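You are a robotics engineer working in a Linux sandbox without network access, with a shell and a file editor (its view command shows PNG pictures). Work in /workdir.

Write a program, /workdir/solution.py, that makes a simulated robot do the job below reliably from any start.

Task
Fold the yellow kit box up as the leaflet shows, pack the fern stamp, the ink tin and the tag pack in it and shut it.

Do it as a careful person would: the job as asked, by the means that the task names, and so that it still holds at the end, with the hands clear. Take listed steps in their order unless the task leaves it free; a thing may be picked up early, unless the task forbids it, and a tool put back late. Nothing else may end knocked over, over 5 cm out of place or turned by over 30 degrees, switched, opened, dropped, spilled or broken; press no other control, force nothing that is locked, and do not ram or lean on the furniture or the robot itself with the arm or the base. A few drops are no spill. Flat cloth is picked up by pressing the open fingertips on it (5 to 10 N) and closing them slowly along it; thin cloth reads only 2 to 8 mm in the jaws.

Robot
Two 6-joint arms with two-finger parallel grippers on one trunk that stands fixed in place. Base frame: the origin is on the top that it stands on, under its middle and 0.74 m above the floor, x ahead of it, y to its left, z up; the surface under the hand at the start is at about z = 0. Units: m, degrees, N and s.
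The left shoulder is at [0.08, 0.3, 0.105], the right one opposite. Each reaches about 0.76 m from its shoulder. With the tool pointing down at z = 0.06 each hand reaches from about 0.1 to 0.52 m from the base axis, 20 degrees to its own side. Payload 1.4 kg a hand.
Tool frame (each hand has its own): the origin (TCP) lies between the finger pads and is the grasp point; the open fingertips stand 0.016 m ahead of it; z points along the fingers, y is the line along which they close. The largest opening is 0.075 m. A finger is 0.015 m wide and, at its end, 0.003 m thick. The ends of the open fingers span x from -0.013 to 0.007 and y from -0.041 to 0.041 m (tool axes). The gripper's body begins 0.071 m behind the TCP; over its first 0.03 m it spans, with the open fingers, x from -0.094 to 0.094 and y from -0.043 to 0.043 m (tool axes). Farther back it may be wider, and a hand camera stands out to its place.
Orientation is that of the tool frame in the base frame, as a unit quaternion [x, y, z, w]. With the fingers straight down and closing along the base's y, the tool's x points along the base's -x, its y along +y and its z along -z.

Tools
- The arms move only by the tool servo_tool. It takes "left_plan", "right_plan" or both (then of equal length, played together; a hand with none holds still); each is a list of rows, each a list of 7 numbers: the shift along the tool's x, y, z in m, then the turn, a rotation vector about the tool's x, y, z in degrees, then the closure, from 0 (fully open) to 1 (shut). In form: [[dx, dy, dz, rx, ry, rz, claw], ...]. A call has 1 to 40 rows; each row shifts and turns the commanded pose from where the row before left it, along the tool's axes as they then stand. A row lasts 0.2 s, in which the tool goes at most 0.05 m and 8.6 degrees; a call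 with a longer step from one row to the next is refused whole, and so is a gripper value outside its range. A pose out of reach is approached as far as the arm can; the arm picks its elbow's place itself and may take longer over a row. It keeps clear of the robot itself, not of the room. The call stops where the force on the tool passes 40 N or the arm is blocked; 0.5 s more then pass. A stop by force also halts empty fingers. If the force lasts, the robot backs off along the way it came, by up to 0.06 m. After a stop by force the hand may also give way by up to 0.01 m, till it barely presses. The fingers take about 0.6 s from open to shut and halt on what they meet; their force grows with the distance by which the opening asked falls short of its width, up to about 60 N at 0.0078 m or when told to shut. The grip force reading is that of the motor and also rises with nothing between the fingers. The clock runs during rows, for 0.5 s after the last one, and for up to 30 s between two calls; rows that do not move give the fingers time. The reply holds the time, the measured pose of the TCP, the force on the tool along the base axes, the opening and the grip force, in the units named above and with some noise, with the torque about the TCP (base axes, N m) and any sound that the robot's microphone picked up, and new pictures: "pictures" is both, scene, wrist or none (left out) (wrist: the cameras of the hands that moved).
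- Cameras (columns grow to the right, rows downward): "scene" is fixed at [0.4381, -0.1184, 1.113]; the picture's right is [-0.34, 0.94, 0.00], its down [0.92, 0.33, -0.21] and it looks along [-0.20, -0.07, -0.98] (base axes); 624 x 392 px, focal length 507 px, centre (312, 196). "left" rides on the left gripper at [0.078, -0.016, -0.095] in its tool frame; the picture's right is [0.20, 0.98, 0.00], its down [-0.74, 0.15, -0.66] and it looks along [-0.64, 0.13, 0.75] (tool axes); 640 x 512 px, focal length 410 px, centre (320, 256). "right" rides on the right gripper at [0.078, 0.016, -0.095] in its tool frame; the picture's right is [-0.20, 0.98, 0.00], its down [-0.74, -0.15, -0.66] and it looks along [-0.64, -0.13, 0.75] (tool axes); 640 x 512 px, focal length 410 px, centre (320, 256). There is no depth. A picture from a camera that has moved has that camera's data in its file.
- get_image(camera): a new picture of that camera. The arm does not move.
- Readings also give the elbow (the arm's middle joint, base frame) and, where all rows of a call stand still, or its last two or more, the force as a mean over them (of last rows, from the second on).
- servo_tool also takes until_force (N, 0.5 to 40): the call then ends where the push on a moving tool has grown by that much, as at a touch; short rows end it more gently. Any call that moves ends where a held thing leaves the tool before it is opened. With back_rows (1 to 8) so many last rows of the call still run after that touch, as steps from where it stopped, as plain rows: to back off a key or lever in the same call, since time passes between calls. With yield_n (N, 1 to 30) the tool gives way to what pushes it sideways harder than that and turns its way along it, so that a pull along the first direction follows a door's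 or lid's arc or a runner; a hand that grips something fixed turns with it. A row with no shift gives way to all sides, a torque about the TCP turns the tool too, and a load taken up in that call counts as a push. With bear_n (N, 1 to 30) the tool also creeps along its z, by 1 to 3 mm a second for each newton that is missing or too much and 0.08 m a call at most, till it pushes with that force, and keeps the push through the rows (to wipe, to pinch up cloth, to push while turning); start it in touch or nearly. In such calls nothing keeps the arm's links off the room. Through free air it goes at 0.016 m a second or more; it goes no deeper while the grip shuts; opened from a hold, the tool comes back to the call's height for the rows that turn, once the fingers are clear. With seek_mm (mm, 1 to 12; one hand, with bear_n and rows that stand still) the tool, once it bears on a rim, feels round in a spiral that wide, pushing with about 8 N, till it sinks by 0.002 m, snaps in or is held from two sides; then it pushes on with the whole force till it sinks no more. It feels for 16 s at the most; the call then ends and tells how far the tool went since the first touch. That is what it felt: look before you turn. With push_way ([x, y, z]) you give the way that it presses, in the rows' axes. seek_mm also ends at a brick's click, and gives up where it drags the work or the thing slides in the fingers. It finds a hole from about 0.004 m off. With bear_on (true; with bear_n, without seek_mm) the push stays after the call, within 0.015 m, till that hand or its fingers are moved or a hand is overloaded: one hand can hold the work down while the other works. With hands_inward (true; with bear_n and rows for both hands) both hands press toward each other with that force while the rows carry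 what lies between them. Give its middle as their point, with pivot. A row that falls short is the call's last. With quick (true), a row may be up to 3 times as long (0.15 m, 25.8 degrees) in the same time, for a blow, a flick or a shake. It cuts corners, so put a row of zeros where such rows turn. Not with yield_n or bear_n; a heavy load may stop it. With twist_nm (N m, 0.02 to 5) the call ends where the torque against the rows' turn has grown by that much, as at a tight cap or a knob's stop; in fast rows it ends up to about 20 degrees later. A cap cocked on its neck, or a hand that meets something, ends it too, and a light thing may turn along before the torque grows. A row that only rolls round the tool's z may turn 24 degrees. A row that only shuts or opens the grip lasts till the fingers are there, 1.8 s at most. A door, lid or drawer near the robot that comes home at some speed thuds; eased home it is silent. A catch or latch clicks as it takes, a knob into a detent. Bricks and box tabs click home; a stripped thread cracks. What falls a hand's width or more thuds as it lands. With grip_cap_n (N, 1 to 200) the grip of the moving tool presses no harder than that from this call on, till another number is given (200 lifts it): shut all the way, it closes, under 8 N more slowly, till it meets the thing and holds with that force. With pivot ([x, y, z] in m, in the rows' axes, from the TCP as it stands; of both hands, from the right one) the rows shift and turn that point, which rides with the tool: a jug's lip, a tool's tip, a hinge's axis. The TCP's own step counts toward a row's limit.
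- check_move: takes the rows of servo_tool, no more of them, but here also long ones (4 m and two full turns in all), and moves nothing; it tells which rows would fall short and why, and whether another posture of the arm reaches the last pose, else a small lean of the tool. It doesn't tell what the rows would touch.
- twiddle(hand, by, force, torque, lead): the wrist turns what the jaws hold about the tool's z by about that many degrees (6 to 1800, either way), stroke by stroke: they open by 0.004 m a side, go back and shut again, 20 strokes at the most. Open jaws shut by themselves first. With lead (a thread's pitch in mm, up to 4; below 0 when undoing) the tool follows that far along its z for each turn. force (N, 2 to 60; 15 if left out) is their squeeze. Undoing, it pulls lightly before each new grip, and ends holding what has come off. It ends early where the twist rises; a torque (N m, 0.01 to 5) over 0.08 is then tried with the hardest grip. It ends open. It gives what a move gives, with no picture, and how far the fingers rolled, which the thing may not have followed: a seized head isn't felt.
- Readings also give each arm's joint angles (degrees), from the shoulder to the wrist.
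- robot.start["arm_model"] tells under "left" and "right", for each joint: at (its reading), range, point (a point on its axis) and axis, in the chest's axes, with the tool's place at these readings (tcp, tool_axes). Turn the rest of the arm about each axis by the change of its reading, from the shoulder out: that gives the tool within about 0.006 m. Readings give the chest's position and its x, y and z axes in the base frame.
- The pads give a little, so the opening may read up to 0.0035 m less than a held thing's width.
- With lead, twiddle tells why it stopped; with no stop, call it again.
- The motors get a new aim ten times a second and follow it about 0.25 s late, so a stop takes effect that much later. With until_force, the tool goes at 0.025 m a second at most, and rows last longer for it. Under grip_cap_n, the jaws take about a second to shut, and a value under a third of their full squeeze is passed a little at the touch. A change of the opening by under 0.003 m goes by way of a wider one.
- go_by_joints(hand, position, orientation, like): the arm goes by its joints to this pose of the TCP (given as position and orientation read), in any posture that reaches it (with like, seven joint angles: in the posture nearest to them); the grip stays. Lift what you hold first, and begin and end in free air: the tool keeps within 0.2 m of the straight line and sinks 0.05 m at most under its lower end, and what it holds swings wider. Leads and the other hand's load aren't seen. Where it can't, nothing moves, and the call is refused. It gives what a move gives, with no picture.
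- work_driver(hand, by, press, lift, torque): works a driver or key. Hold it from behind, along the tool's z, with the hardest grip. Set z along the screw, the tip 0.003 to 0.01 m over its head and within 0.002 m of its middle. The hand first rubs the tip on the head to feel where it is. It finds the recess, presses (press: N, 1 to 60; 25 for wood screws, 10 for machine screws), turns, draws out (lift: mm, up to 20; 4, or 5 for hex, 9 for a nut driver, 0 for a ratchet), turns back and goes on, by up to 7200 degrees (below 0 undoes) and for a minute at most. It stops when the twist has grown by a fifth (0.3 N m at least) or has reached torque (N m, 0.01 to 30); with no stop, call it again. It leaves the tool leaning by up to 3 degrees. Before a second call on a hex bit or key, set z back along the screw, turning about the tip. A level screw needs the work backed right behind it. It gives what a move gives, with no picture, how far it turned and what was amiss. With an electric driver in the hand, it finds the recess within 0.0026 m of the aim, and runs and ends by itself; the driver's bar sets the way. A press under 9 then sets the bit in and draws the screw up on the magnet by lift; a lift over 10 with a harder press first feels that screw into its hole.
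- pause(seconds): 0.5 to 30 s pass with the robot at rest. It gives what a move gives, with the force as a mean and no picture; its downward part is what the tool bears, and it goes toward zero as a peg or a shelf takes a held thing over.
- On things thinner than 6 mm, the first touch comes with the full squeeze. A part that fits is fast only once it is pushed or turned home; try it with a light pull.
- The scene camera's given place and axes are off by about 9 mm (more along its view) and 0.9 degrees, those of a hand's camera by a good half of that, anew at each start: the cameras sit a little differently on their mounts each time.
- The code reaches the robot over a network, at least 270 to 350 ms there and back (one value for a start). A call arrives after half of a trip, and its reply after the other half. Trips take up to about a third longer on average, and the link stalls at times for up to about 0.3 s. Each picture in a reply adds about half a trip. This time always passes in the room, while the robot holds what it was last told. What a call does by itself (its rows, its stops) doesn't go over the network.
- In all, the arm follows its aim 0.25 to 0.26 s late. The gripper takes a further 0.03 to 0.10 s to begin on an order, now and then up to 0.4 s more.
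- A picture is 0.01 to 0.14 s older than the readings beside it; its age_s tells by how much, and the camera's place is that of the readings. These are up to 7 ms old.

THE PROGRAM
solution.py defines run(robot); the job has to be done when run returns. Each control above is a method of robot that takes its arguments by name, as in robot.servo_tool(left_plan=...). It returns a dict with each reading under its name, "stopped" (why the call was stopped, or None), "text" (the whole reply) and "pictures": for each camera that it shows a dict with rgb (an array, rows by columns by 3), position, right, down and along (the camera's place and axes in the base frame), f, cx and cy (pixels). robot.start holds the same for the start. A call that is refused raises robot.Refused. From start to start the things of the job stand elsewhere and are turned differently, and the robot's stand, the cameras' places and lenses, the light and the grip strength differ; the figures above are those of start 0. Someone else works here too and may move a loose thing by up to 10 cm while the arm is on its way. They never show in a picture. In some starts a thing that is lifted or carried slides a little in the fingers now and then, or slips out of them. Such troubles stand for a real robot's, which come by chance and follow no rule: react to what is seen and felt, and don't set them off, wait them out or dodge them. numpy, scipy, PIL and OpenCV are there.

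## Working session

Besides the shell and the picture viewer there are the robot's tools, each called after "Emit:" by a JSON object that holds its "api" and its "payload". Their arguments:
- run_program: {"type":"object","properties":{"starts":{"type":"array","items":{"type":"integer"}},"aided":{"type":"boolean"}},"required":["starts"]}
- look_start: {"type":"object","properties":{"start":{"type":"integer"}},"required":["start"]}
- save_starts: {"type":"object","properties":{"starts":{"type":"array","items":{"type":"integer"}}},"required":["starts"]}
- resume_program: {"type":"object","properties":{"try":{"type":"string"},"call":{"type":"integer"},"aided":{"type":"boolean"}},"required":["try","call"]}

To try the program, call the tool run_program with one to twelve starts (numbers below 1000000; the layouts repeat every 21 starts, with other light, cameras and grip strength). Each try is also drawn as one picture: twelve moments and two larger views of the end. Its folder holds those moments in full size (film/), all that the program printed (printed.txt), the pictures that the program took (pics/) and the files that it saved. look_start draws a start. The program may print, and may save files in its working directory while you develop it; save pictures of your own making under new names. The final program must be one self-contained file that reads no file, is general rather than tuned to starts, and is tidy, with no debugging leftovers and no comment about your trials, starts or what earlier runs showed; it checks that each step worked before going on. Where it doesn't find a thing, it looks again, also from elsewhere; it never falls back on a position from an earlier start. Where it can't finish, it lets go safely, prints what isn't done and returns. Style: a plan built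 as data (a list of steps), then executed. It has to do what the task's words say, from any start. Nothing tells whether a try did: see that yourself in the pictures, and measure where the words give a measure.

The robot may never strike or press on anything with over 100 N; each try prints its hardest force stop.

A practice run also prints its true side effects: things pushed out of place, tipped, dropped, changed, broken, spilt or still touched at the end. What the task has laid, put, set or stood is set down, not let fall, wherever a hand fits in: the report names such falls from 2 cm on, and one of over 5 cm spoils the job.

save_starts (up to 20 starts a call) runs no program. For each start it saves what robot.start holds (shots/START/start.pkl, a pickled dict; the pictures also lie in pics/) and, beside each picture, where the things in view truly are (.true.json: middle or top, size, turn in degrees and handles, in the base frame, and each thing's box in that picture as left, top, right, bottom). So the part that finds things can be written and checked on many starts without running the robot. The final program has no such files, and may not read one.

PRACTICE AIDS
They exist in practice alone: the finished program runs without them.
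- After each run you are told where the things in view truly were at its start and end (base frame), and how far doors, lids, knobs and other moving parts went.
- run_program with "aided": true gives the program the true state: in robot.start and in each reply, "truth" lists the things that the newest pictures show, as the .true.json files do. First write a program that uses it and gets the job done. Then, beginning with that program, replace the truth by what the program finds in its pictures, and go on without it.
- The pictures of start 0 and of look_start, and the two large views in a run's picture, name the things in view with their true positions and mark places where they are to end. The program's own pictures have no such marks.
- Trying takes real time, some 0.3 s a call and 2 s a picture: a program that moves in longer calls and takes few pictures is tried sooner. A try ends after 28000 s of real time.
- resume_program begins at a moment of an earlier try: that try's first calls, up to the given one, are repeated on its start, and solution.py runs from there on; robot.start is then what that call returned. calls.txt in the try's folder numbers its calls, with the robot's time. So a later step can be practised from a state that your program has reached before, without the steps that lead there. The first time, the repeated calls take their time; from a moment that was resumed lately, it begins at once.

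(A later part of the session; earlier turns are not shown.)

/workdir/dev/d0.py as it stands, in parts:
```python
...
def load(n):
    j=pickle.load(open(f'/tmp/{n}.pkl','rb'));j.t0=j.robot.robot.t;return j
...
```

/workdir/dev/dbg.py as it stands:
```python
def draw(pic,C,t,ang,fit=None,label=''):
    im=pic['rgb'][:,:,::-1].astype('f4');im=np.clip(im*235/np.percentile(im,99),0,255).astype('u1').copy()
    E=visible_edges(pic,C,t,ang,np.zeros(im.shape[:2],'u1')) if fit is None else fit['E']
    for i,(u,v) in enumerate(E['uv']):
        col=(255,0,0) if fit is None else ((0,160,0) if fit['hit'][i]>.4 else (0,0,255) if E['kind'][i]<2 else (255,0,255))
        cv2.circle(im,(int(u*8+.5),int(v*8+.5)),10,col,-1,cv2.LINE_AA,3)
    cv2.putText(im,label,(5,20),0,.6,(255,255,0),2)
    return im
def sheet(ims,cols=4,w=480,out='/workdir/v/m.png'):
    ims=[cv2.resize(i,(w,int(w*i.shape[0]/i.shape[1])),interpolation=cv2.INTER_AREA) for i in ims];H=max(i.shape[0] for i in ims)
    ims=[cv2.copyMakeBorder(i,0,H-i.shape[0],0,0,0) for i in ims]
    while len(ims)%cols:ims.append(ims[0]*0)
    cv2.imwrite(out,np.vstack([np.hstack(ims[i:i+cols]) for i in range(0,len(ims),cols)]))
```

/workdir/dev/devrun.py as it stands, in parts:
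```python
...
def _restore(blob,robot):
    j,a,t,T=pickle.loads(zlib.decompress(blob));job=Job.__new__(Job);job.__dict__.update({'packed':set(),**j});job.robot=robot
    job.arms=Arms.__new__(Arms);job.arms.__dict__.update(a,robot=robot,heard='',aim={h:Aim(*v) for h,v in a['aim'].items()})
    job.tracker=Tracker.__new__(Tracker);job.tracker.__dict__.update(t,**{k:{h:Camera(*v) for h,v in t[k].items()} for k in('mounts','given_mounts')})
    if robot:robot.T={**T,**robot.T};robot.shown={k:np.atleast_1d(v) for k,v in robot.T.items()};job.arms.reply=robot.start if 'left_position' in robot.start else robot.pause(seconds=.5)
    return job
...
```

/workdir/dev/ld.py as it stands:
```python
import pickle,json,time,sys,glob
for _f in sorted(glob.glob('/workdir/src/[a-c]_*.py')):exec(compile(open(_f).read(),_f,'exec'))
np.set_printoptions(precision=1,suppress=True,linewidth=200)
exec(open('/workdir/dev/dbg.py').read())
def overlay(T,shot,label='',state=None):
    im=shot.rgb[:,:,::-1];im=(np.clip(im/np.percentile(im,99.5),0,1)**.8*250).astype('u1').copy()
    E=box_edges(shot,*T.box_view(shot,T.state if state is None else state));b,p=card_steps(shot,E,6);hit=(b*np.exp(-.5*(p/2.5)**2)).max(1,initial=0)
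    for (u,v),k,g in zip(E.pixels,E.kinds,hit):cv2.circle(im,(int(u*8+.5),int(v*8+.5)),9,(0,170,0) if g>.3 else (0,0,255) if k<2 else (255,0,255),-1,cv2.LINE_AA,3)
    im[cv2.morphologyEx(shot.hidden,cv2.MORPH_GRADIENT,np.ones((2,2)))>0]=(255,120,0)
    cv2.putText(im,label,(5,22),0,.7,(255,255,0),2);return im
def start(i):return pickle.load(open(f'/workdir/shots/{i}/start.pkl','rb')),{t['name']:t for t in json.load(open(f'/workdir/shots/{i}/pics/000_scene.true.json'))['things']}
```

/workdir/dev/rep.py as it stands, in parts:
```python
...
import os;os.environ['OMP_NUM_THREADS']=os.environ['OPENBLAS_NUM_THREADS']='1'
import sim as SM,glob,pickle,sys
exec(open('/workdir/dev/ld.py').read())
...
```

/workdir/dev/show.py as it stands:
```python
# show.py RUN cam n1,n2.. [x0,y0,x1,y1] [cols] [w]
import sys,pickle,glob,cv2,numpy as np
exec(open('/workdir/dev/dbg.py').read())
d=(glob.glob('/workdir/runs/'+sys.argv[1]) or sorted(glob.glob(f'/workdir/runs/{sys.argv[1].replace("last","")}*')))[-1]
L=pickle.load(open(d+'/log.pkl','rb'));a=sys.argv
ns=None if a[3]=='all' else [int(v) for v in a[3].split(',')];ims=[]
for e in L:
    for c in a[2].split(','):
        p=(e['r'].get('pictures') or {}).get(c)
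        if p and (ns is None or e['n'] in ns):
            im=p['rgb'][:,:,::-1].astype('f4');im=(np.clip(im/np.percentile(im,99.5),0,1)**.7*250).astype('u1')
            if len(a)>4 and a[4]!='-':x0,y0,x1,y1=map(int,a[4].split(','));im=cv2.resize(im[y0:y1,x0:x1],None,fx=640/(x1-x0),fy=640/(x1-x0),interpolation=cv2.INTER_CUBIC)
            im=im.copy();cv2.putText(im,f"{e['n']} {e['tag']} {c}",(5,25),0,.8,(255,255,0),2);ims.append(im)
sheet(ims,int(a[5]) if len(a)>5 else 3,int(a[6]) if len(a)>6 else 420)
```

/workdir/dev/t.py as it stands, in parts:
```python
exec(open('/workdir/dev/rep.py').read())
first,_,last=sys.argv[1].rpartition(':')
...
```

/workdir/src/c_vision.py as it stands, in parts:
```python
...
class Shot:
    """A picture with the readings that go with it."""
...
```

Emit:
{"api": "run_program", "payload": {"starts": [8,9,12,1], "aided": true}}

```text
start 8: the program ran to its end; ended at 135 s after 71 calls; force stops 0; side effects: tee yellow was pushed out of place; kit box right side is still touched; tee yellow is still touched; picture: runs/073_start8/film.png
truly, at the start (base frame, m): yellow kit box middle [0.202, -0.104, 0.002], turned -2.0 degrees; fern stamp middle [0.346, -0.433, 0.015], turned 84.0 degrees; yellow kit box inside top [0.202, -0.103, 0.003], turned -2.0 degrees; ink tin middle [0.258, -0.424, 0.015], turned 84.0 degrees; tag pack middle [0.171, -0.414, 0.015], turned 84.0 degrees; orange t-shirt middle [0.272, -0.601, 0.03], its own corners (two of the hem, then the upper outer ends) [[0.243, -0.572, 0.001], [0.243, -0.592, 0.003], [0.291, -0.685, 0.001], [0.211, -0.532, 0.006]], the middle of its top edge [0.384, -0.557, 0.007], 21% lying open; yellow t-shirt middle [0.25, 0.234, 0.033], its own corners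 (two of the hem, then the upper outer ends) [[0.282, 0.212, 0.001], [0.282, 0.232, 0.003], [0.234, 0.324, 0.001], [0.313, 0.173, 0.007]], the middle of its top edge [0.137, 0.201, 0.008], 20% lying open; folded teal t-shirt middle [0.025, -0.625, 0.031], turned 91.0 degrees; baren knob middle [0.155, -0.78, 0.017], turned -90.0 degrees; goods board middle [0.258, -0.424, 0.003], turned 84.0 degrees; yellow kit box lid flap middle [0.209, 0.183, 0.005], turned to -0.0 degrees (shut 90.0, open 0.0); yellow kit box right lid wing middle [0.307, 0.092, 0.004], turned to -0.0 degrees (shut 90.0, open 0.0); baren cover middle [0.125, -0.885, 0.011], turned 90.0 degrees; yellow kit box lid middle [0.207, 0.092, 0.004], turned to 0.6 degrees (shut 90.0, open 0.0); yellow kit box right back ear middle [0.315, -0.007, 0.002], turned to -0.0 degrees (shut 90.0, open 0.0); yellow kit box left lid wing middle [0.107, 0.097, 0.004], turned to -0.0 degrees (shut 90.0, open 0.0)
truly, at the end (base frame, m): yellow kit box middle [0.203, -0.135, 0.006], turned -2.0 degrees; fern stamp middle [0.346, -0.433, 0.015], turned 84.0 degrees; yellow kit box inside top [0.203, -0.133, 0.008], turned -2.0 degrees; ink tin middle [0.258, -0.424, 0.015], turned 84.0 degrees; tag pack middle [0.171, -0.414, 0.015], turned 84.0 degrees; yellow kit box right side middle [0.29, -0.139, 0.031], turned to 89.6 degrees (shut 90.0, open 0.0); yellow t-shirt middle [0.237, 0.311, 0.021], its own corners (two of the hem, then the upper outer ends) [[0.298, 0.195, 0.008], [0.235, 0.3, 0.001], [0.164, 0.448, 0.001], [0.317, 0.141, 0.006]], the middle of its top edge [0.19, 0.298, 0.01], 30% lying open; yellow kit box right front ear middle [0.294, -0.24, 0.026], turned to -13.6 degrees (shut 90.0, open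 0.0); yellow kit box right back ear middle [0.3, -0.04, 0.036], turned to -16.1 degrees (shut 90.0, open 0.0); yellow kit box front wall middle [0.2, -0.235, 0.002], turned to 2.2 degrees (shut 90.0, open 0.0); yellow kit box back wall middle [0.206, -0.034, 0.011], turned to -1.6 degrees (shut 90.0, open 0.0); yellow kit box wall top middle [0.2, -0.263, 0.002], turned to 1.3 degrees (shut 90.0, open 0.0); yellow kit box inner wall middle [0.199, -0.29, 0.003], turned to 1.3 degrees (shut 90.0, open 0.0); yellow kit box left side middle [0.093, -0.132, 0.006], turned to 0.2 degrees (shut 90.0, open 0.0); yellow kit box right lid wing middle [0.309, 0.061, 0.012], turned to -0.0 degrees (shut 90.0, open 0.0); yellow kit box lid flap middle [0.212, 0.152, 0.013], turned to -0.2 degrees (shut 90.0, open 0.0)
truly, parts that move: yellow kit box lid flap turns from 90 (shut) to 0 (open) degrees: -0 at the start, -2.4 to -0 on the way, -0.2 at the end; yellow kit box right lid wing turns from 90 (shut) to 0 (open) degrees: -0 at the start, -0 to -0 on the way, -0 at the end; yellow kit box lid turns from 90 (shut) to 0 (open) degrees: 0.6 at the start, -1.8 to 0.6 on the way, -1.1 at the end; yellow kit box right back ear turns from 90 (shut) to 0 (open) degrees: -0 at the start, -36.4 to 0.1 on the way, -16.1 at the end; yellow kit box left lid wing turns from 90 (shut) to 0 (open) degrees: -0 at the start, -0 to -0 on the way, -0 at the end; yellow kit box back wall turns from 90 (shut) to 0 (open) degrees: 0.6 at the start, -9.5 to 0.8 on the way, -1.6 at the end; yellow kit box left side turns from 90 (shut) to 0 (open) degrees: 0 at the start, 0 to 0.2 on the way, 0.2 at the end; yellow kit box left back ear turns from 90 (shut) to 0 (open) degrees: -0 at the start,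 -0 to 0.2 on the way, 0.2 at the end

start 9: the program ran to its end; ended at 134 s after 67 calls; force stops 1, the hardest at 40 N; side effects: tee yellow was pushed out of place; kit box right side is still touched; tee yellow is still touched; picture: runs/073_start9/film.png
truly, at the start (base frame, m): yellow kit box middle [0.251, -0.153, 0.002], turned 10.0 degrees; fern stamp middle [0.301, -0.481, 0.015], turned 72.0 degrees; yellow kit box inside top [0.251, -0.151, 0.003], turned 10.0 degrees; ink tin middle [0.217, -0.455, 0.015], turned 72.0 degrees; tag pack middle [0.133, -0.428, 0.015], turned 72.0 degrees; folded teal t-shirt middle [0.075, -0.675, 0.031], turned 91.0 degrees; orange t-shirt middle [0.325, -0.644, 0.032], its own corners (two of the hem, then the upper outer ends) [[0.293, -0.622, 0.001], [0.293, -0.642, 0.003], [0.341, -0.734, 0.001], [0.261, -0.582, 0.006]], the middle of its top edge [0.436, -0.61, 0.004], 21% lying open; yellow t-shirt middle [0.3, 0.184, 0.032], its own corners (two of the hem, then the upper outer ends) [[0.332, 0.162, 0.001], [0.332, 0.182, 0.003], [0.284, 0.274, 0.001], [0.365, 0.122, 0.006]], the middle of its top edge [0.188, 0.151, 0.007], 21% lying open; folded teal t-shirt middle [0.065, -0.679, 0.01], turned 89.0 degrees; goods board middle [0.217, -0.455, 0.003], turned 72.0 degrees; baren knob middle [0.205, -0.83, 0.017], turned -90.0 degrees; yellow kit box right lid wing middle [0.315, 0.061, 0.003], turned to 0.0 degrees (shut 90.0, open 0.0); yellow kit box lid flap middle [0.2, 0.13, 0.004], turned to -0.0 degrees (shut 90.0, open 0.0); yellow kit box lid middle [0.216, 0.04, 0.003], turned to 0.6 degrees (shut 90.0, open 0.0); yellow kit box inner wall middle [0.278, -0.306, 0.002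], turned to 0.0 degrees (shut 90.0, open 0.0); yellow kit box right back ear middle [0.342, -0.035, 0.002], turned to 0.0 degrees (shut 90.0, open 0.0)
truly, at the end (base frame, m): yellow kit box middle [0.252, -0.157, 0.012], turned 10.0 degrees; fern stamp middle [0.301, -0.481, 0.015], turned 72.0 degrees; yellow kit box inside top [0.251, -0.155, 0.013], turned 10.0 degrees; ink tin middle [0.217, -0.455, 0.015], turned 72.0 degrees; tag pack middle [0.133, -0.428, 0.015], turned 72.0 degrees; yellow kit box right side middle [0.337, -0.144, 0.036], turned to 91.2 degrees (shut 90.0, open 0.0); yellow t-shirt middle [0.28, 0.277, 0.022], its own corners (two of the hem, then the upper outer ends) [[0.313, 0.239, 0.001], [0.308, 0.265, 0.001], [0.264, 0.397, 0.001], [0.36, 0.097, 0.007]], the middle of its top edge [0.23, 0.261, 0.011], 29% lying open; yellow kit box right front ear middle [0.364, -0.241, 0.024], turned to -19.2 degrees (shut 90.0, open 0.0); yellow kit box right back ear middle [0.331, -0.046, 0.047], turned to -26.1 degrees (shut 90.0, open 0.0); yellow kit box front wall middle [0.27, -0.255, 0.002], turned to 5.0 degrees (shut 90.0, open 0.0); yellow kit box back wall middle [0.234, -0.058, 0.022], turned to -2.4 degrees (shut 90.0, open 0.0); yellow kit box wall top middle [0.275, -0.282, 0.002], turned to 1.4 degrees (shut 90.0, open 0.0); yellow kit box inner wall middle [0.28, -0.309, 0.002], turned to 1.4 degrees (shut 90.0, open 0.0); yellow kit box lid flap middle [0.2, 0.125, 0.032], turned to 0.3 degrees (shut 90.0, open 0.0); yellow kit box left side middle [0.143, -0.177, 0.012], turned to 0.1 degrees (shut 90.0, open 0.0); yellow kit box right lid wing middle [0.315, 0.057, 0.027], turned to 0.0 degrees (shut 90.0, open 0.0)
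truly, parts that move: yellow kit box right lid wing turns from 90 (shut) to 0 (open) degrees: 0 at the start, 0 to 0 on the way, 0 at the end; yellow kit box lid flap turns from 90 (shut) to 0 (open) degrees: -0 at the start, -0.1 to 3.4 on the way, 0.3 at the end; yellow kit box lid turns from 90 (shut) to 0 (open) degrees: 0.6 at the start, 0.4 to 1.8 on the way, 1.8 at the end; yellow kit box inner wall turns from 90 (shut) to 0 (open) degrees: 0 at the start, 0 to 1.4 on the way, 1.4 at the end; yellow kit box right back ear turns from 90 (shut) to 0 (open) degrees: 0 at the start, -52.1 to 0.1 on the way, -26.1 at the end; yellow kit box left front ear turns from 90 (shut) to 0 (open) degrees: 0.4 at the start, 0.4 to 0.4 on the way, 0.4 at the end; yellow kit box back wall turns from 90 (shut) to 0 (open) degrees: 0.2 at the start, -4.8 to 1.7 on the way, -2.4 at the end; yellow kit box left side turns from 90 (shut) to 0 (open) degrees: 0.1 at the start, 0.1 to 0.1 on the way, 0.1 at the end

start 12: the program ran to its end; ended at 145 s after 70 calls; force stops 1, the hardest at 43 N; side effects: tee yellow was pushed out of place; kit box right side is still touched; tee yellow is still touched; picture: runs/073_start12/film.png
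truly, at the start (base frame, m): yellow kit box middle [0.163, -0.112, 0.002], turned -1.0 degrees; fern stamp middle [0.371, -0.436, 0.015], turned 90.0 degrees; yellow kit box inside top [0.163, -0.11, 0.003], turned -1.0 degrees; ink tin middle [0.283, -0.436, 0.015], turned 90.0 degrees; tag pack middle [0.195, -0.435, 0.015], turned 90.0 degrees; orange t-shirt middle [0.272, -0.6, 0.03], its own corners (two of the hem, then the upper outer ends) [[0.243, -0.572, 0.001], [0.243, -0.592, 0.003], [0.291, -0.685, 0.001], [0.211, -0.532, 0.006]], the middle of its top edge [0.385, -0.558, 0.006], 21% lying open; yellow t-shirt middle [0.25, 0.234, 0.032], its own corners (two of the hem, then the upper outer ends) [[0.282, 0.212, 0.001], [0.282, 0.232, 0.003], [0.234, 0.324, 0.001], [0.314, 0.172, 0.006]], the middle of its top edge [0.138, 0.2, 0.004], 21% lying open; folded teal t-shirt middle [0.025, -0.625, 0.031], turned 91.0 degrees; baren knob middle [0.155, -0.78, 0.017], turned -90.0 degrees; folded teal t-shirt middle [0.015, -0.629, 0.01], turned 89.0 degrees; goods board middle [0.283, -0.436, 0.003], turned 90.0 degrees; yellow kit box right lid wing middle [0.265, 0.086, 0.002], turned to -0.0 degrees (shut 90.0, open 0.0); yellow kit box lid flap middle [0.166, 0.175, 0.003], turned to 0.0 degrees (shut 90.0, open 0.0); yellow kit box lid middle [0.165, 0.084, 0.002], turned to 0.4 degrees (shut 90.0, open 0.0); yellow kit box right back ear middle [0.274, -0.013, 0.002], turned to -0.0 degrees (shut 90.0, open 0.0); yellow kit box inner wall middle [0.161, -0.267, 0.002], turned to 0.0 degrees (shut 90.0, open 0.0)
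truly, at the end (base frame, m): yellow kit box middle [0.16, -0.12, 0.002], turned -1.0 degrees; fern stamp middle [0.371, -0.436, 0.015], turned 90.0 degrees; yellow kit box inside top [0.16, -0.118, 0.003], turned -1.0 degrees; ink tin middle [0.283, -0.436, 0.015], turned 90.0 degrees; tag pack middle [0.195, -0.435, 0.015], turned 90.0 degrees; yellow kit box right side middle [0.247, -0.121, 0.026], turned to 89.6 degrees (shut 90.0, open 0.0); yellow t-shirt middle [0.245, 0.368, 0.024], its own corners (two of the hem, then the upper outer ends) [[0.288, 0.304, 0.006], [0.285, 0.336, 0.001], [0.268, 0.465, 0.001], [0.266, 0.212, 0.008]], the middle of its top edge [0.195, 0.347, 0.031], 26% lying open; yellow kit box right front ear middle [0.263, -0.217, 0.026], turned to -37.3 degrees (shut 90.0, open 0.0); yellow kit box right back ear middle [0.264, -0.026, 0.025], turned to -37.3 degrees (shut 90.0, open 0.0); yellow kit box front wall middle [0.159, -0.22, 0.002], turned to 1.0 degrees (shut 90.0, open 0.0); yellow kit box back wall middle [0.161, -0.019, 0.002], turned to -0.0 degrees (shut 90.0, open 0.0); yellow kit box wall top middle [0.159, -0.248, 0.003], turned to 1.4 degrees (shut 90.0, open 0.0); yellow kit box inner wall middle [0.158, -0.275, 0.004], turned to 0.9 degrees (shut 90.0, open 0.0); yellow kit box left side middle [0.049, -0.118, 0.002], turned to 0.1 degrees (shut 90.0, open 0.0); yellow kit box lid flap middle [0.163, 0.168, 0.002], turned to 0.0 degrees (shut 90.0, open 0.0); yellow kit box right lid wing middle [0.262, 0.079, 0.002], turned to -0.0 degrees (shut 90.0, open 0.0)
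truly, parts that move: yellow kit box right lid wing turns from 90 (shut) to 0 (open) degrees: -0 at the start, -0 to -0 on the way, -0 at the end; yellow kit box lid flap turns from 90 (shut) to 0 (open) degrees: 0 at the start, -1.2 to 0 on the way, 0 at the end; yellow kit box lid turns from 90 (shut) to 0 (open) degrees: 0.4 at the start, 0.3 to 0.6 on the way, 0.6 at the end; yellow kit box right back ear turns from 90 (shut) to 0 (open) degrees: -0 at the start, -70.8 to 0.1 on the way, -37.3 at the end; yellow kit box inner wall turns from 90 (shut) to 0 (open) degrees: 0 at the start, 0 to 1 on the way, 0.9 at the end; yellow kit box back wall turns from 90 (shut) to 0 (open) degrees: 0.2 at the start, -3.3 to 0.4 on the way, -0 at the end; yellow kit box right side turns from 90 (shut) to 0 (open) degrees: -0 at the start, -0 to 158.5 on the way, 89.6 at the end; yellow kit box left side turns from 90 (shut) to 0 (open) degrees: -0 at the start, -0 to 0.2 on the way, 0.1 at the end

start 1: the program ran to its end; ended at 187 s after 103 calls; force stops 0; side effects: none; picture: runs/073_start1/film.png
truly, at the start (base frame, m): yellow kit box middle [0.241, -0.12, 0.002], turned -1.0 degrees; fern stamp middle [0.327, -0.405, 0.015], turned 101.0 degrees; yellow kit box inside top [0.241, -0.118, 0.003], turned -1.0 degrees; ink tin middle [0.24, -0.422, 0.015], turned 101.0 degrees; tag pack middle [0.154, -0.438, 0.015], turned 101.0 degrees; orange t-shirt middle [0.275, -0.594, 0.032], its own corners (two of the hem, then the upper outer ends) [[0.243, -0.572, 0.001], [0.243, -0.592, 0.003], [0.291, -0.684, 0.001], [0.211, -0.532, 0.006]], the middle of its top edge [0.386, -0.56, 0.004], 21% lying open; folded teal t-shirt middle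 [0.025, -0.625, 0.031], turned 91.0 degrees; yellow t-shirt middle [0.25, 0.234, 0.032], its own corners (two of the hem, then the upper outer ends) [[0.282, 0.212, 0.001], [0.282, 0.232, 0.003], [0.234, 0.324, 0.001], [0.314, 0.173, 0.007]], the middle of its top edge [0.139, 0.2, 0.004], 21% lying open; folded teal t-shirt middle [0.015, -0.629, 0.01], turned 89.0 degrees; goods board middle [0.24, -0.422, 0.003], turned 101.0 degrees; yellow kit box lid flap middle [0.246, 0.167, 0.004], turned to 0.0 degrees (shut 90.0, open 0.0); yellow kit box right lid wing middle [0.345, 0.078, 0.003], turned to -0.0 degrees (shut 90.0, open 0.0); yellow kit box lid middle [0.244, 0.076, 0.003], turned to 0.4 degrees (shut 90.0, open 0.0); yellow kit box inner wall middle [0.239, -0.275, 0.002], turned to 0.0 degrees (shut 90.0, open 0.0); yellow kit box wall top middle [0.239, -0.248, 0.002], turned to 0.0 degrees (shut 90.0, open 0.0); yellow kit box right back ear middle [0.353, -0.021, 0.002], turned to 0.0 degrees (shut 90.0, open 0.0)
truly, at the end (base frame, m): yellow kit box middle [0.228, -0.125, 0.002], turned -3.0 degrees; fern stamp middle [0.327, -0.405, 0.015], turned 101.0 degrees; yellow kit box inside top [0.228, -0.123, 0.003], turned -3.0 degrees; ink tin middle [0.24, -0.422, 0.015], turned 101.0 degrees; yellow kit box lid middle [0.238, 0.071, 0.003], turned to 0.4 degrees (shut 90.0, open 0.0); yellow kit box left front ear middle [0.113, -0.222, 0.002], turned to 0.1 degrees (shut 90.0, open 0.0); yellow kit box inner wall middle [0.221, -0.28, 0.002], turned to 0.0 degrees (shut 90.0, open 0.0); yellow kit box wall top middle [0.222, -0.253, 0.002], turned to 0.0 degrees (shut 90.0, open 0.0); yellow kit box front wall middle [0.223, -0.225, 0.002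], turned to 0.0 degrees (shut 90.0, open 0.0); yellow kit box lid flap middle [0.242, 0.162, 0.004], turned to 0.0 degrees (shut 90.0, open 0.0); yellow kit box back wall middle [0.233, -0.024, 0.002], turned to 0.3 degrees (shut 90.0, open 0.0); yellow kit box left back ear middle [0.123, -0.019, 0.002], turned to 0.1 degrees (shut 90.0, open 0.0); yellow t-shirt middle [0.25, 0.233, 0.032], its own corners (two of the hem, then the upper outer ends) [[0.282, 0.212, 0.001], [0.282, 0.231, 0.003], [0.234, 0.324, 0.001], [0.312, 0.167, 0.007]], the middle of its top edge [0.138, 0.2, 0.004], 21% lying open; yellow kit box right lid wing middle [0.338, 0.069, 0.003], turned to -0.0 degrees (shut 90.0, open 0.0); yellow kit box left side middle [0.118, -0.119, 0.002], turned to 1.3 degrees (shut 90.0, open 0.0); yellow kit box right front ear middle [0.327, -0.232, 0.018], turned to -0.0 degrees (shut 90.0, open 0.0)
truly, parts that move: yellow kit box lid flap turns from 90 (shut) to 0 (open) degrees: 0 at the start, 0 to 0 on the way, 0 at the end; yellow kit box right lid wing turns from 90 (shut) to 0 (open) degrees: -0 at the start, -0 to -0 on the way, -0 at the end; yellow kit box lid turns from 90 (shut) to 0 (open) degrees: 0.4 at the start, 0.2 to 0.6 on the way, 0.4 at the end; yellow kit box inner wall turns from 90 (shut) to 0 (open) degrees: 0 at the start, 0 to 0 on the way, 0 at the end; yellow kit box wall top turns from 90 (shut) to 0 (open) degrees: 0 at the start, 0 to 0 on the way, 0 at the end; yellow kit box right back ear turns from 90 (shut) to 0 (open) degrees: 0 at the start, 0 to 0.1 on the way, 0.1 at the end; yellow kit box left lid wing turns from 90 (shut) to 0 (open) degrees: -0 at the start, -0 to -0 on the way, -0 at the end; yellow kit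 box back wall turns from 90 (shut) to 0 (open) degrees: 0.3 at the start, 0.2 to 0.4 on the way, 0.3 at the end
```

```bash
cd /workdir; for s in 8 9 12 1; do echo "-- $s"; awk '/^touch/{p=1} p||/NOT DONE|fold the right side up:/' runs/073_start$s/out.txt | grep -v "^  File\|^    [a-z(A].*(\|\^\^"  | cut -c1-200; done
```

```text
-- 8
touch 87 -9.96497744944874
   @50 see1 0.82 -3.9,-1.1,-0.2
#52 _call t116 rF0,-1,2 w2  box=205,-106,2,-1,0 RS=90  
#53 _call t121 lF0,0,2 w14  LF=-2 t-shirt=248,231,22,0,0  
56 L -7,31,-1 F 1,-2,3 w14 R -0,0,-0 F 0,0,1 w2 back 0 box 205,-106,2,-2,0 shirt 244,253,21
59 L -8,59,-2 F -0,-5,4 w14 R 0,1,0 F -1,1,4 w2 back 1 box 205,-104,2,-2,0 shirt 245,272,20
62 L -10,90,-2 F 1,-6,2 w14 R -0,13,5 F 0,4,1 w2 back 14 box 204,-91,7,-1,4 shirt 244,295,20
65 L -15,111,-1 F 3,-9,3 w14 R 1,17,11 F -2,9,2 w2 back 30 box 205,-86,13,-1,7 shirt 240,309,22
68 L -23,122,1 F 4,-13,2 w14 R 1,15,17 F -2,14,3 w2 back 45 box 205,-87,20,-1,10 shirt 234,316,23
71 L -19,141,9 F 9,-26,8 w14 R 0,-32,5 F 0,4,-0 w2 back 14 box 203,-135,6,-2,3 shirt 237,311,21
== @71 end t=134.2
-- 9
touch 31 56.16170296742275
   @51 see1 0.83 -3.0,-4.9,-1.2 RFE~-27
#54 _call t124 lF1,0,2 w15  t-shirt=297,181,22,0,0  
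57 L -2,22,2 F 2,-3,1 w15 R -0,0,-0 F -0,0,4 w2 back 0 box 247,-156,2,9,0 shirt 293,196,23
60 L -3,56,2 F 2,-3,1 w14 R -0,3,0 F 0,1,3 w2 back 3 box 246,-154,2,9,1 shirt 288,225,23
63 L -1,80,4 F 1,-8,-1 w14 R 1,10,4 F -1,4,5 w2 back 14 box 245,-145,6,10,3 shirt 288,245,24
66 L -3,107,4 F 1,-12,0 w14 R 4,23,12 F -1,11,3 w2 back 36 box 247,-133,14,11,8 shirt 283,267,25
Traceback (most recent call last):
<run_path>.Failure: stopped in row 2 (left hand): the force on the tool passed its limit at 40 N (the readings are from after the stop); the commanded pose is now the measured one

== @67 end t=134.2
-- 12
touch 115 1.8407907995100214
   @50 see1 0.87 -5.6,-0.1,0.1
#52 _call t120 rF-1,0,0 w2  box=160,-114,2,-1,0 RS=90  
#53 _call t122 lF-3,1,12 w75  LF=-1 t-shirt=248,231,23,0,0  
#54 _call t131 lF2,0,2 w7  t-shirt=244,230,25,0,0  
57 L -2,30,0 F 1,-2,2 w7 R -0,1,-0 F -0,0,1 w2 back 1 box 160,-113,2,0,0 shirt 244,247,25
60 L -2,66,-2 F -0,-4,0 w7 R -1,1,0 F -1,1,2 w2 back 2 box 159,-113,2,0,0 shirt 246,274,24
63 L -2,94,-2 F 2,-6,1 w7 R -0,12,4 F -0,3,1 w2 back 14 box 160,-103,6,1,4 shirt 247,296,24
66 L -7,134,-3 F -0,-2,3 w7 R 2,-4,5 F 1,-1,0 w2 back 9 box 163,-123,4,0,1 shirt 242,339,22
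69 L -7,161,2 F 2,-9,4 w7 R 0,-9,0 F -1,-2,-0 w2 back 0 box 162,-124,2,-1,0 shirt 242,369,23
Traceback (most recent call last):
<run_path>.Failure: stopped in row 2 (left hand): the force on the tool passed its limit at 43 N (the readings are from after the stop); the commanded pose is now the measured one

== @70 end t=144.5
-- 1
fold the right side up: the panel does not go over
fold the right side up: the panel does not go over
fold the right side up: the panel does not go over
NOT DONE fold the right side up
```

```bash
cd /workdir; python3 dev/show.py 073_start8 scene,left 61,62,67,68,70,71 - 6 330; cp v/m.png v/m1.png; python3 dev/show.py 073_start9 scene,left 59,60,62,63,65,66 - 6 330; cp v/m.png v/m2.png;python3 dev/show.py 073_start12 scene,left 62,63,65,66,68,69 - 6 330; python3 -c "
import cv2,numpy as np
cv2.imwrite('/workdir/v/m.png',np.vstack([cv2.imread(f'/workdir/v/{n}.png') for n in('m1','m2','m')]))"; cut -c1-160 runs/073_start1/out.txt | sed -n 4,40p
```

```text
   @19 see3 0.81 11.2,-2.3,0.3
== @21 fold the right side up
   @24 see1 0.88 9.9,-4.0,0.7
#26 _call t51 lF0,1,23 w0  box=242,-122,2,-1,0  
   @28 see1 0.84 8.3,-1.8,0.8
#30 _call t58 rF8,0,0 w0  RS=2  
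#32 _call t65 rF9,-1,1 w0  RS=33  
#34 _call t71 rF0,0,-1 w0  RS=14  
   @35 see1 0.83 8.6,-3.3,0.3 RS~14
#37 _call t78 rF7,-1,0 w0  RS=46  
#39 _call t83 rF-1,0,0 w0  RS=23  
   @40 see1 0.83 8.7,-3.4,0.3 RS~23
#42 _call t89 rF5,1,1 w0  RS=41  
#43 _call t92 rF11,-4,8 w0  RS=43  
fold the right side up: the panel does not go over
#44 _call t94 rF-1,0,-1 w0  RS=34  
#46 _call t98 rF1,1,0 w0  LS=1 RS=24  
   @54 see3 0.85 10.9,-3.2,0.3
   @57 see1 0.93 8.7,-5.3,0.2
#61 _call t120 lF-1,0,23 w0  box=242,-125,1,-1,0  
   @63 see1 0.84 9.5,-0.2,0.6
#68 _call t130 rF3,0,0 w0  RS=41  
#69 _call t134 rF9,-3,7 w0  RS=53  
fold the right side up: the panel does not go over
#70 _call t135 rF2,1,1 w0  RS=26  
   @80 see3 0.84 11.6,-1.9,0.5
   @83 see1 0.92 9.1,-4.3,0.4
   @88 see1 0.84 10.4,0.4,0.7
#91 _call t168 rF4,0,0 w0  RS=48  
#92 _call t172 rF6,0,2 w0  RS=91  
fold the right side up: the panel does not go over
#93 _call t173 rF0,-1,-2 w0  RS=78  
#94 _call t174 lF0,0,0 w0  box=230,-124,4,-2,1 RS=63  
#95 _call t177 rF0,0,0 w0  box=228,-125,2,-3,0 RS=44  
   @103 see3 0.73 10.7,-2.0,0.6 RS~27(44)
NOT DONE fold the right side up
== @103 end t=185.7
```

View /workdir/v/m.png

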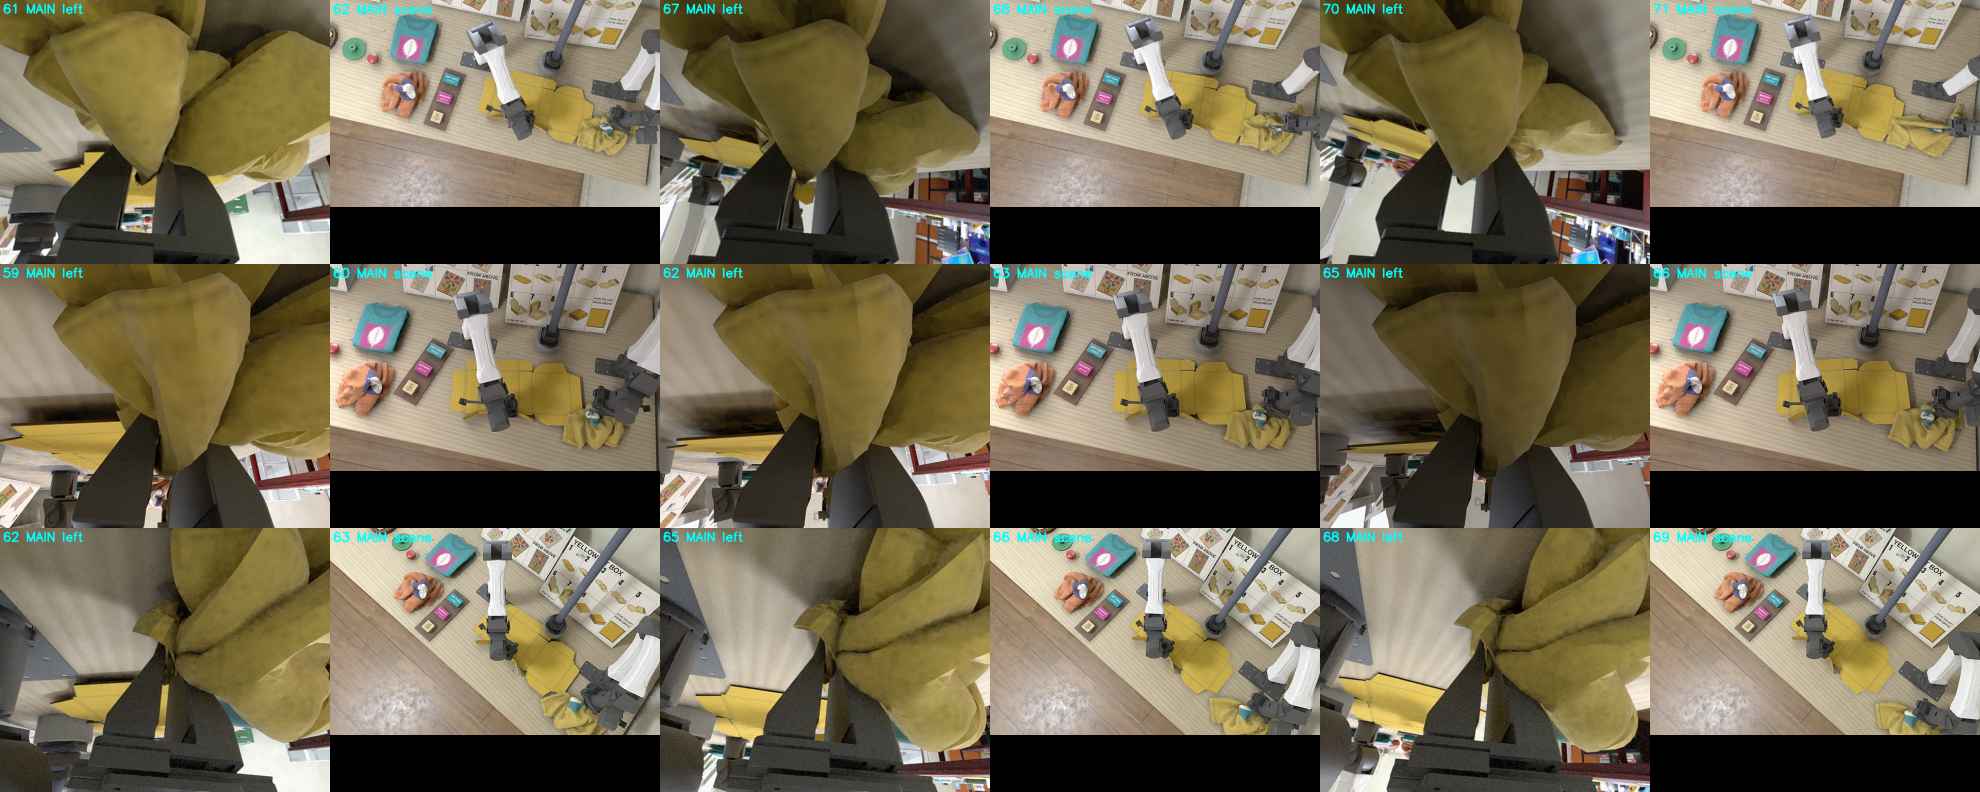

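```bash
cd /workdir; sed -n 1,135p src/c_vision.py; grep -n "flap\|wing" src/b_model.py | head
```

```text
# ---------------------------------------------------------------- pictures

class Camera(NamedTuple):
    axes: np.ndarray        # rows: right, down, along
    place: np.ndarray
    focal: float
    centre: np.ndarray

    def project(self, points):
        local = (points - self.place) @ self.axes.T
        return local[..., :2] / np.maximum(local[..., 2:], 1) * self.focal + self.centre

    def carried(self, axes, shift):
        """This camera after a turn about the origin and a shift."""
        return self._replace(axes=self.axes @ axes.T, place=axes @ self.place + shift)

    def within(self, axes, origin):
        """This camera as told in another frame."""
        return self.carried(axes.T, -axes.T @ origin)

    def nudged(self, error, pivot=None):
        pivot = self.place if pivot is None else pivot
        axes = turn(error[3:])
        return self.carried(axes, pivot - axes @ pivot + error[:3])

    def cover(self, shape, pieces):
        """The pixels that these convex pieces cover."""
        mask = np.zeros(shape, "u1")
        for piece in pieces:
            piece = piece[(piece - self.place) @ self.axes[2] > 8]
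            if len(piece) > 2:
                cv2.fillConvexPoly(mask, cv2.convexHull(self.project(piece).clip(-4000, 4000).round().astype("i4")), 1)
        return mask


class Shot:
    """A picture with the readings that go with it."""

    def __init__(self, name, picture, reply):
        self.name = name
        self.camera = Camera(orthonormal(np.array([picture[key] for key in ("right", "down", "along")])),
                             np.array(picture["position"]) * 1000, picture["f"],
                             vec(picture["cx"], picture["cy"]) - .5)
        self.joints = {hand: read_joints(reply, hand) for hand in HANDS}
        self.openings = {hand: reply[hand + "_width"] * 1000 for hand in HANDS}
        self.rgb = cv2.GaussianBlur(np.asarray(picture["rgb"], "f4"), (0, 0), .7)
        red, green, blue = cv2.split(self.rgb)
        self.yellow = np.clip(((np.minimum(red, green * 1.2) - blue) / (red + 6) - .42) / .2, 0, 1)
        self.light = (red + green) / 2 + 4
        self.hidden = np.zeros(self.light.shape, "u1")


def sample(image, pixels):
    pixels = pixels.astype("f4")
    return cv2.remap(image, pixels[..., 0], pixels[..., 1], cv2.INTER_LINEAR, borderMode=cv2.BORDER_REPLICATE)


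def grown(mask, pixels):
    return cv2.dilate(mask.astype("u1"), cv2.getStructuringElement(cv2.MORPH_ELLIPSE, (2 * pixels + 1,) * 2))


# ---------------------------------------------------------------- fitting edges

OUTLINE, CUT, SHADE = range(3)      # card before the room, a cut edge before card, card before card


class Edges(NamedTuple):
    pixels: np.ndarray
    normals: np.ndarray
    weights: np.ndarray
    kinds: np.ndarray
    points: np.ndarray = None       # in the flat blank
    panels: np.ndarray = None


def first_card(frames, eye, points, own, margin=0):
    """The share of the way from the eye to each point at which another panel is met."""
    nearest = np.full(len(points), np.inf)
    for index, (name, (axes, shift)) in enumerate(frames.items()):
        start, rays = (eye - shift) @ axes, (points - eye) @ axes
        normals, limits = HULLS[name]
        for face in (-CARD / 2, CARD / 2):
            share = (face - start[2]) / np.where(np.abs(rays[:, 2]) < 1e-9, 1e-9, rays[:, 2])
            spots = start[:2] + share[:, None] * rays[:, :2]
            met = (share > 0) & ((spots @ normals.T - limits).max(1) < margin) & (own != index)
            nearest = np.where(met, np.minimum(nearest, share), nearest)
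    return nearest


def box_edges(shot, camera, folds):
    """The edges of the box that a camera, told in the box frame, should show."""
    frames = panel_frames(folds)
    parts = []
    for index, (name, (axes, shift)) in enumerate(frames.items()):
        rim = RIMS[name]
        flat = rim[:, :3] + Z * np.sign((camera.place - shift) @ axes[:, 2]) * CARD / 2
        parts.append((flat, flat @ axes.T + shift, rim[:, 3:6] @ axes.T, rim[:, 6:9] @ axes.T,
                      rim[:, 9] > 0, np.full(len(rim), index)))
    columns = [np.concatenate(column) for column in zip(*parts)]
    pixels = camera.project(columns[1])
    seen = ((columns[1] - camera.place) @ camera.axes[2] > 25) \
        & (pixels > 3).all(1) & (pixels < np.array(shot.hidden.shape[::-1]) - 4).all(1)
    seen[seen] = shot.hidden[pixels[seen, 1].astype(int), pixels[seen, 0].astype(int)] == 0
    flat, points, along, out, crease, own, pixels = (column[seen] for column in columns + [pixels])

    distance = np.linalg.norm(points - camera.place, axis=1)
    scale = camera.focal / distance
    tangents = camera.project(points + along) - pixels
    lengths = np.linalg.norm(tangents, axis=1) + 1e-9
    normals = tangents[:, ::-1] * (1, -1) / lengths[:, None]
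    breadth = ((camera.project(points + out) - pixels) * normals).sum(1)
    normals *= np.sign(breadth)[:, None]
    beyond = points + normals @ camera.axes[:2] * (4 + 2 / scale)[:, None]
    backed = np.isfinite(first_card(frames, camera.place, beyond, own))
    cut_width = (out * (camera.place - points)).sum(1) / distance * CARD * scale
    kinds = np.where(backed, np.where(cut_width > 1.2, CUT, SHADE), OUTLINE)
    seen = (first_card(frames, camera.place, points, own, .5) > 1 - 2.5 / distance) \
        & (np.abs(breadth) > .12 * scale) & ~(backed & crease)
    return Edges(*(column[seen] for column in (pixels, normals, np.minimum(1, lengths / 1.5), kinds, flat, own)))


def profiles(image, edges, reach):
    """The image across each edge point."""
    pixels = edges.pixels[:, None] + edges.normals[:, None] * np.arange(-reach - 4, reach + 5)[:, None]
    aside = edges.normals[:, None, ::-1] * (-1.5, 1.5)
    return sum(sample(image, pixels + k * aside) for k in (-1, 0, 1)) / 3


def strongest(steps, belief):
    """The four likeliest edges of each profile: how likely each is, and where."""
    before, middle, after = steps[:, :-2], steps[:, 1:-1], steps[:, 2:]
    belief = np.minimum(2, belief[:, 1:-1]) * ((middle >= before) & (middle > after))
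    fine = np.clip(.5 * (before - after) / np.minimum(before - 2 * middle + after, -1e-6), -.5, .5)
    places = np.arange(middle.shape[1]) - middle.shape[1] // 2 + fine
33:        "flap": Panel("lid", (0, FLAP_Y), (1, 0), mirrored((78, FLAP_Y), (65, FLAP_Y + FLAP_DEPTH)))}
44:        panels[name + " wing"] = Panel("lid", (sign * WING_X, 0), (0, -sign), placed(
```

```bash
cd /workdir; cat dev/rep.py; cat > /tmp/y.py <<'E'
exec(open('/workdir/dev/rep.py').read().replace('import sim as SM,','import '))
ims=[]
def add(pic,reply,label):
    sh=Shot('scene',pic,reply);im=(np.clip(pic['rgb'][:,:,::-1]/np.percentile(pic['rgb'],99.5),0,1)**.7*200).astype('u1')
    n,lab=cv2.connectedComponents((sh.yellow>.5).astype('u1'));rng=np.random.default_rng(1);col=rng.integers(60,255,(n,3));im[lab>0]=col[lab[lab>0]]
    im=np.ascontiguousarray(im[100:392,230:624]);cv2.putText(im,label,(5,25),0,.8,(255,255,0),2);ims.append(im)
for r,ns in(('073_start8',(3,62,68,71)),('073_start9',(3,60,66)),('073_start12',(3,63,66,69)),('072_start5',(3,))):
    L=pickle.load(open(f'/workdir/runs/{r}/log.pkl','rb'))
    for e in L:
        if 'left_position' in e['r']:last=e['r']
        if e['n'] in ns:add(e['r']['pictures']['scene'],last,f"{r[9:]} {e['n']}")
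for s in(2,4,6,17,10,23,25,27):
    st=pickle.load(open(f'/workdir/shots/{s}/start.pkl','rb'));add(st['pictures']['scene'],st,f's{s}')
sheet(ims,5,380)
E
python3 /tmp/y.py
```

```text
import sys;sys.path.insert(0,"/workdir/dev")
import os;os.environ['OMP_NUM_THREADS']=os.environ['OPENBLAS_NUM_THREADS']='1'
import sim as SM,glob,pickle,sys
exec(open('/workdir/dev/ld.py').read())
for _f in sorted(glob.glob('/workdir/src/[d-z]_*.py'))+['/workdir/dev/tap.py','/workdir/dev/devrun.py']:exec(compile(open(_f).read(),_f,'exec'))
cv2.setNumThreads(1)
TAG='a'
def HOOK(job,step):
    if TAG:S=job.robot.robot;rows=S.rows;S.rows=[];S.film=[];pickle.dump((S,job.robot.n,_snap(job)),open(f'/tmp/cp_{TAG}_{step.name}.pkl','wb'));S.rows=rows
def fresh(start,last=None,quiet=False,**k):return run(SM.Sim(start,**k),main=steps('',last),out=None,quiet=quiet)
def again(first,last=None,quiet=False,main=None,tag=None):
    S,n,blob=pickle.load(open(glob.glob(f'/tmp/cp_{tag or TAG}_*{first}*')[0],'rb'));S.start=S.reply();S.t0=S.t
    return run(S,(n,blob),main or steps(first,last),out=None,quiet=quiet)
```

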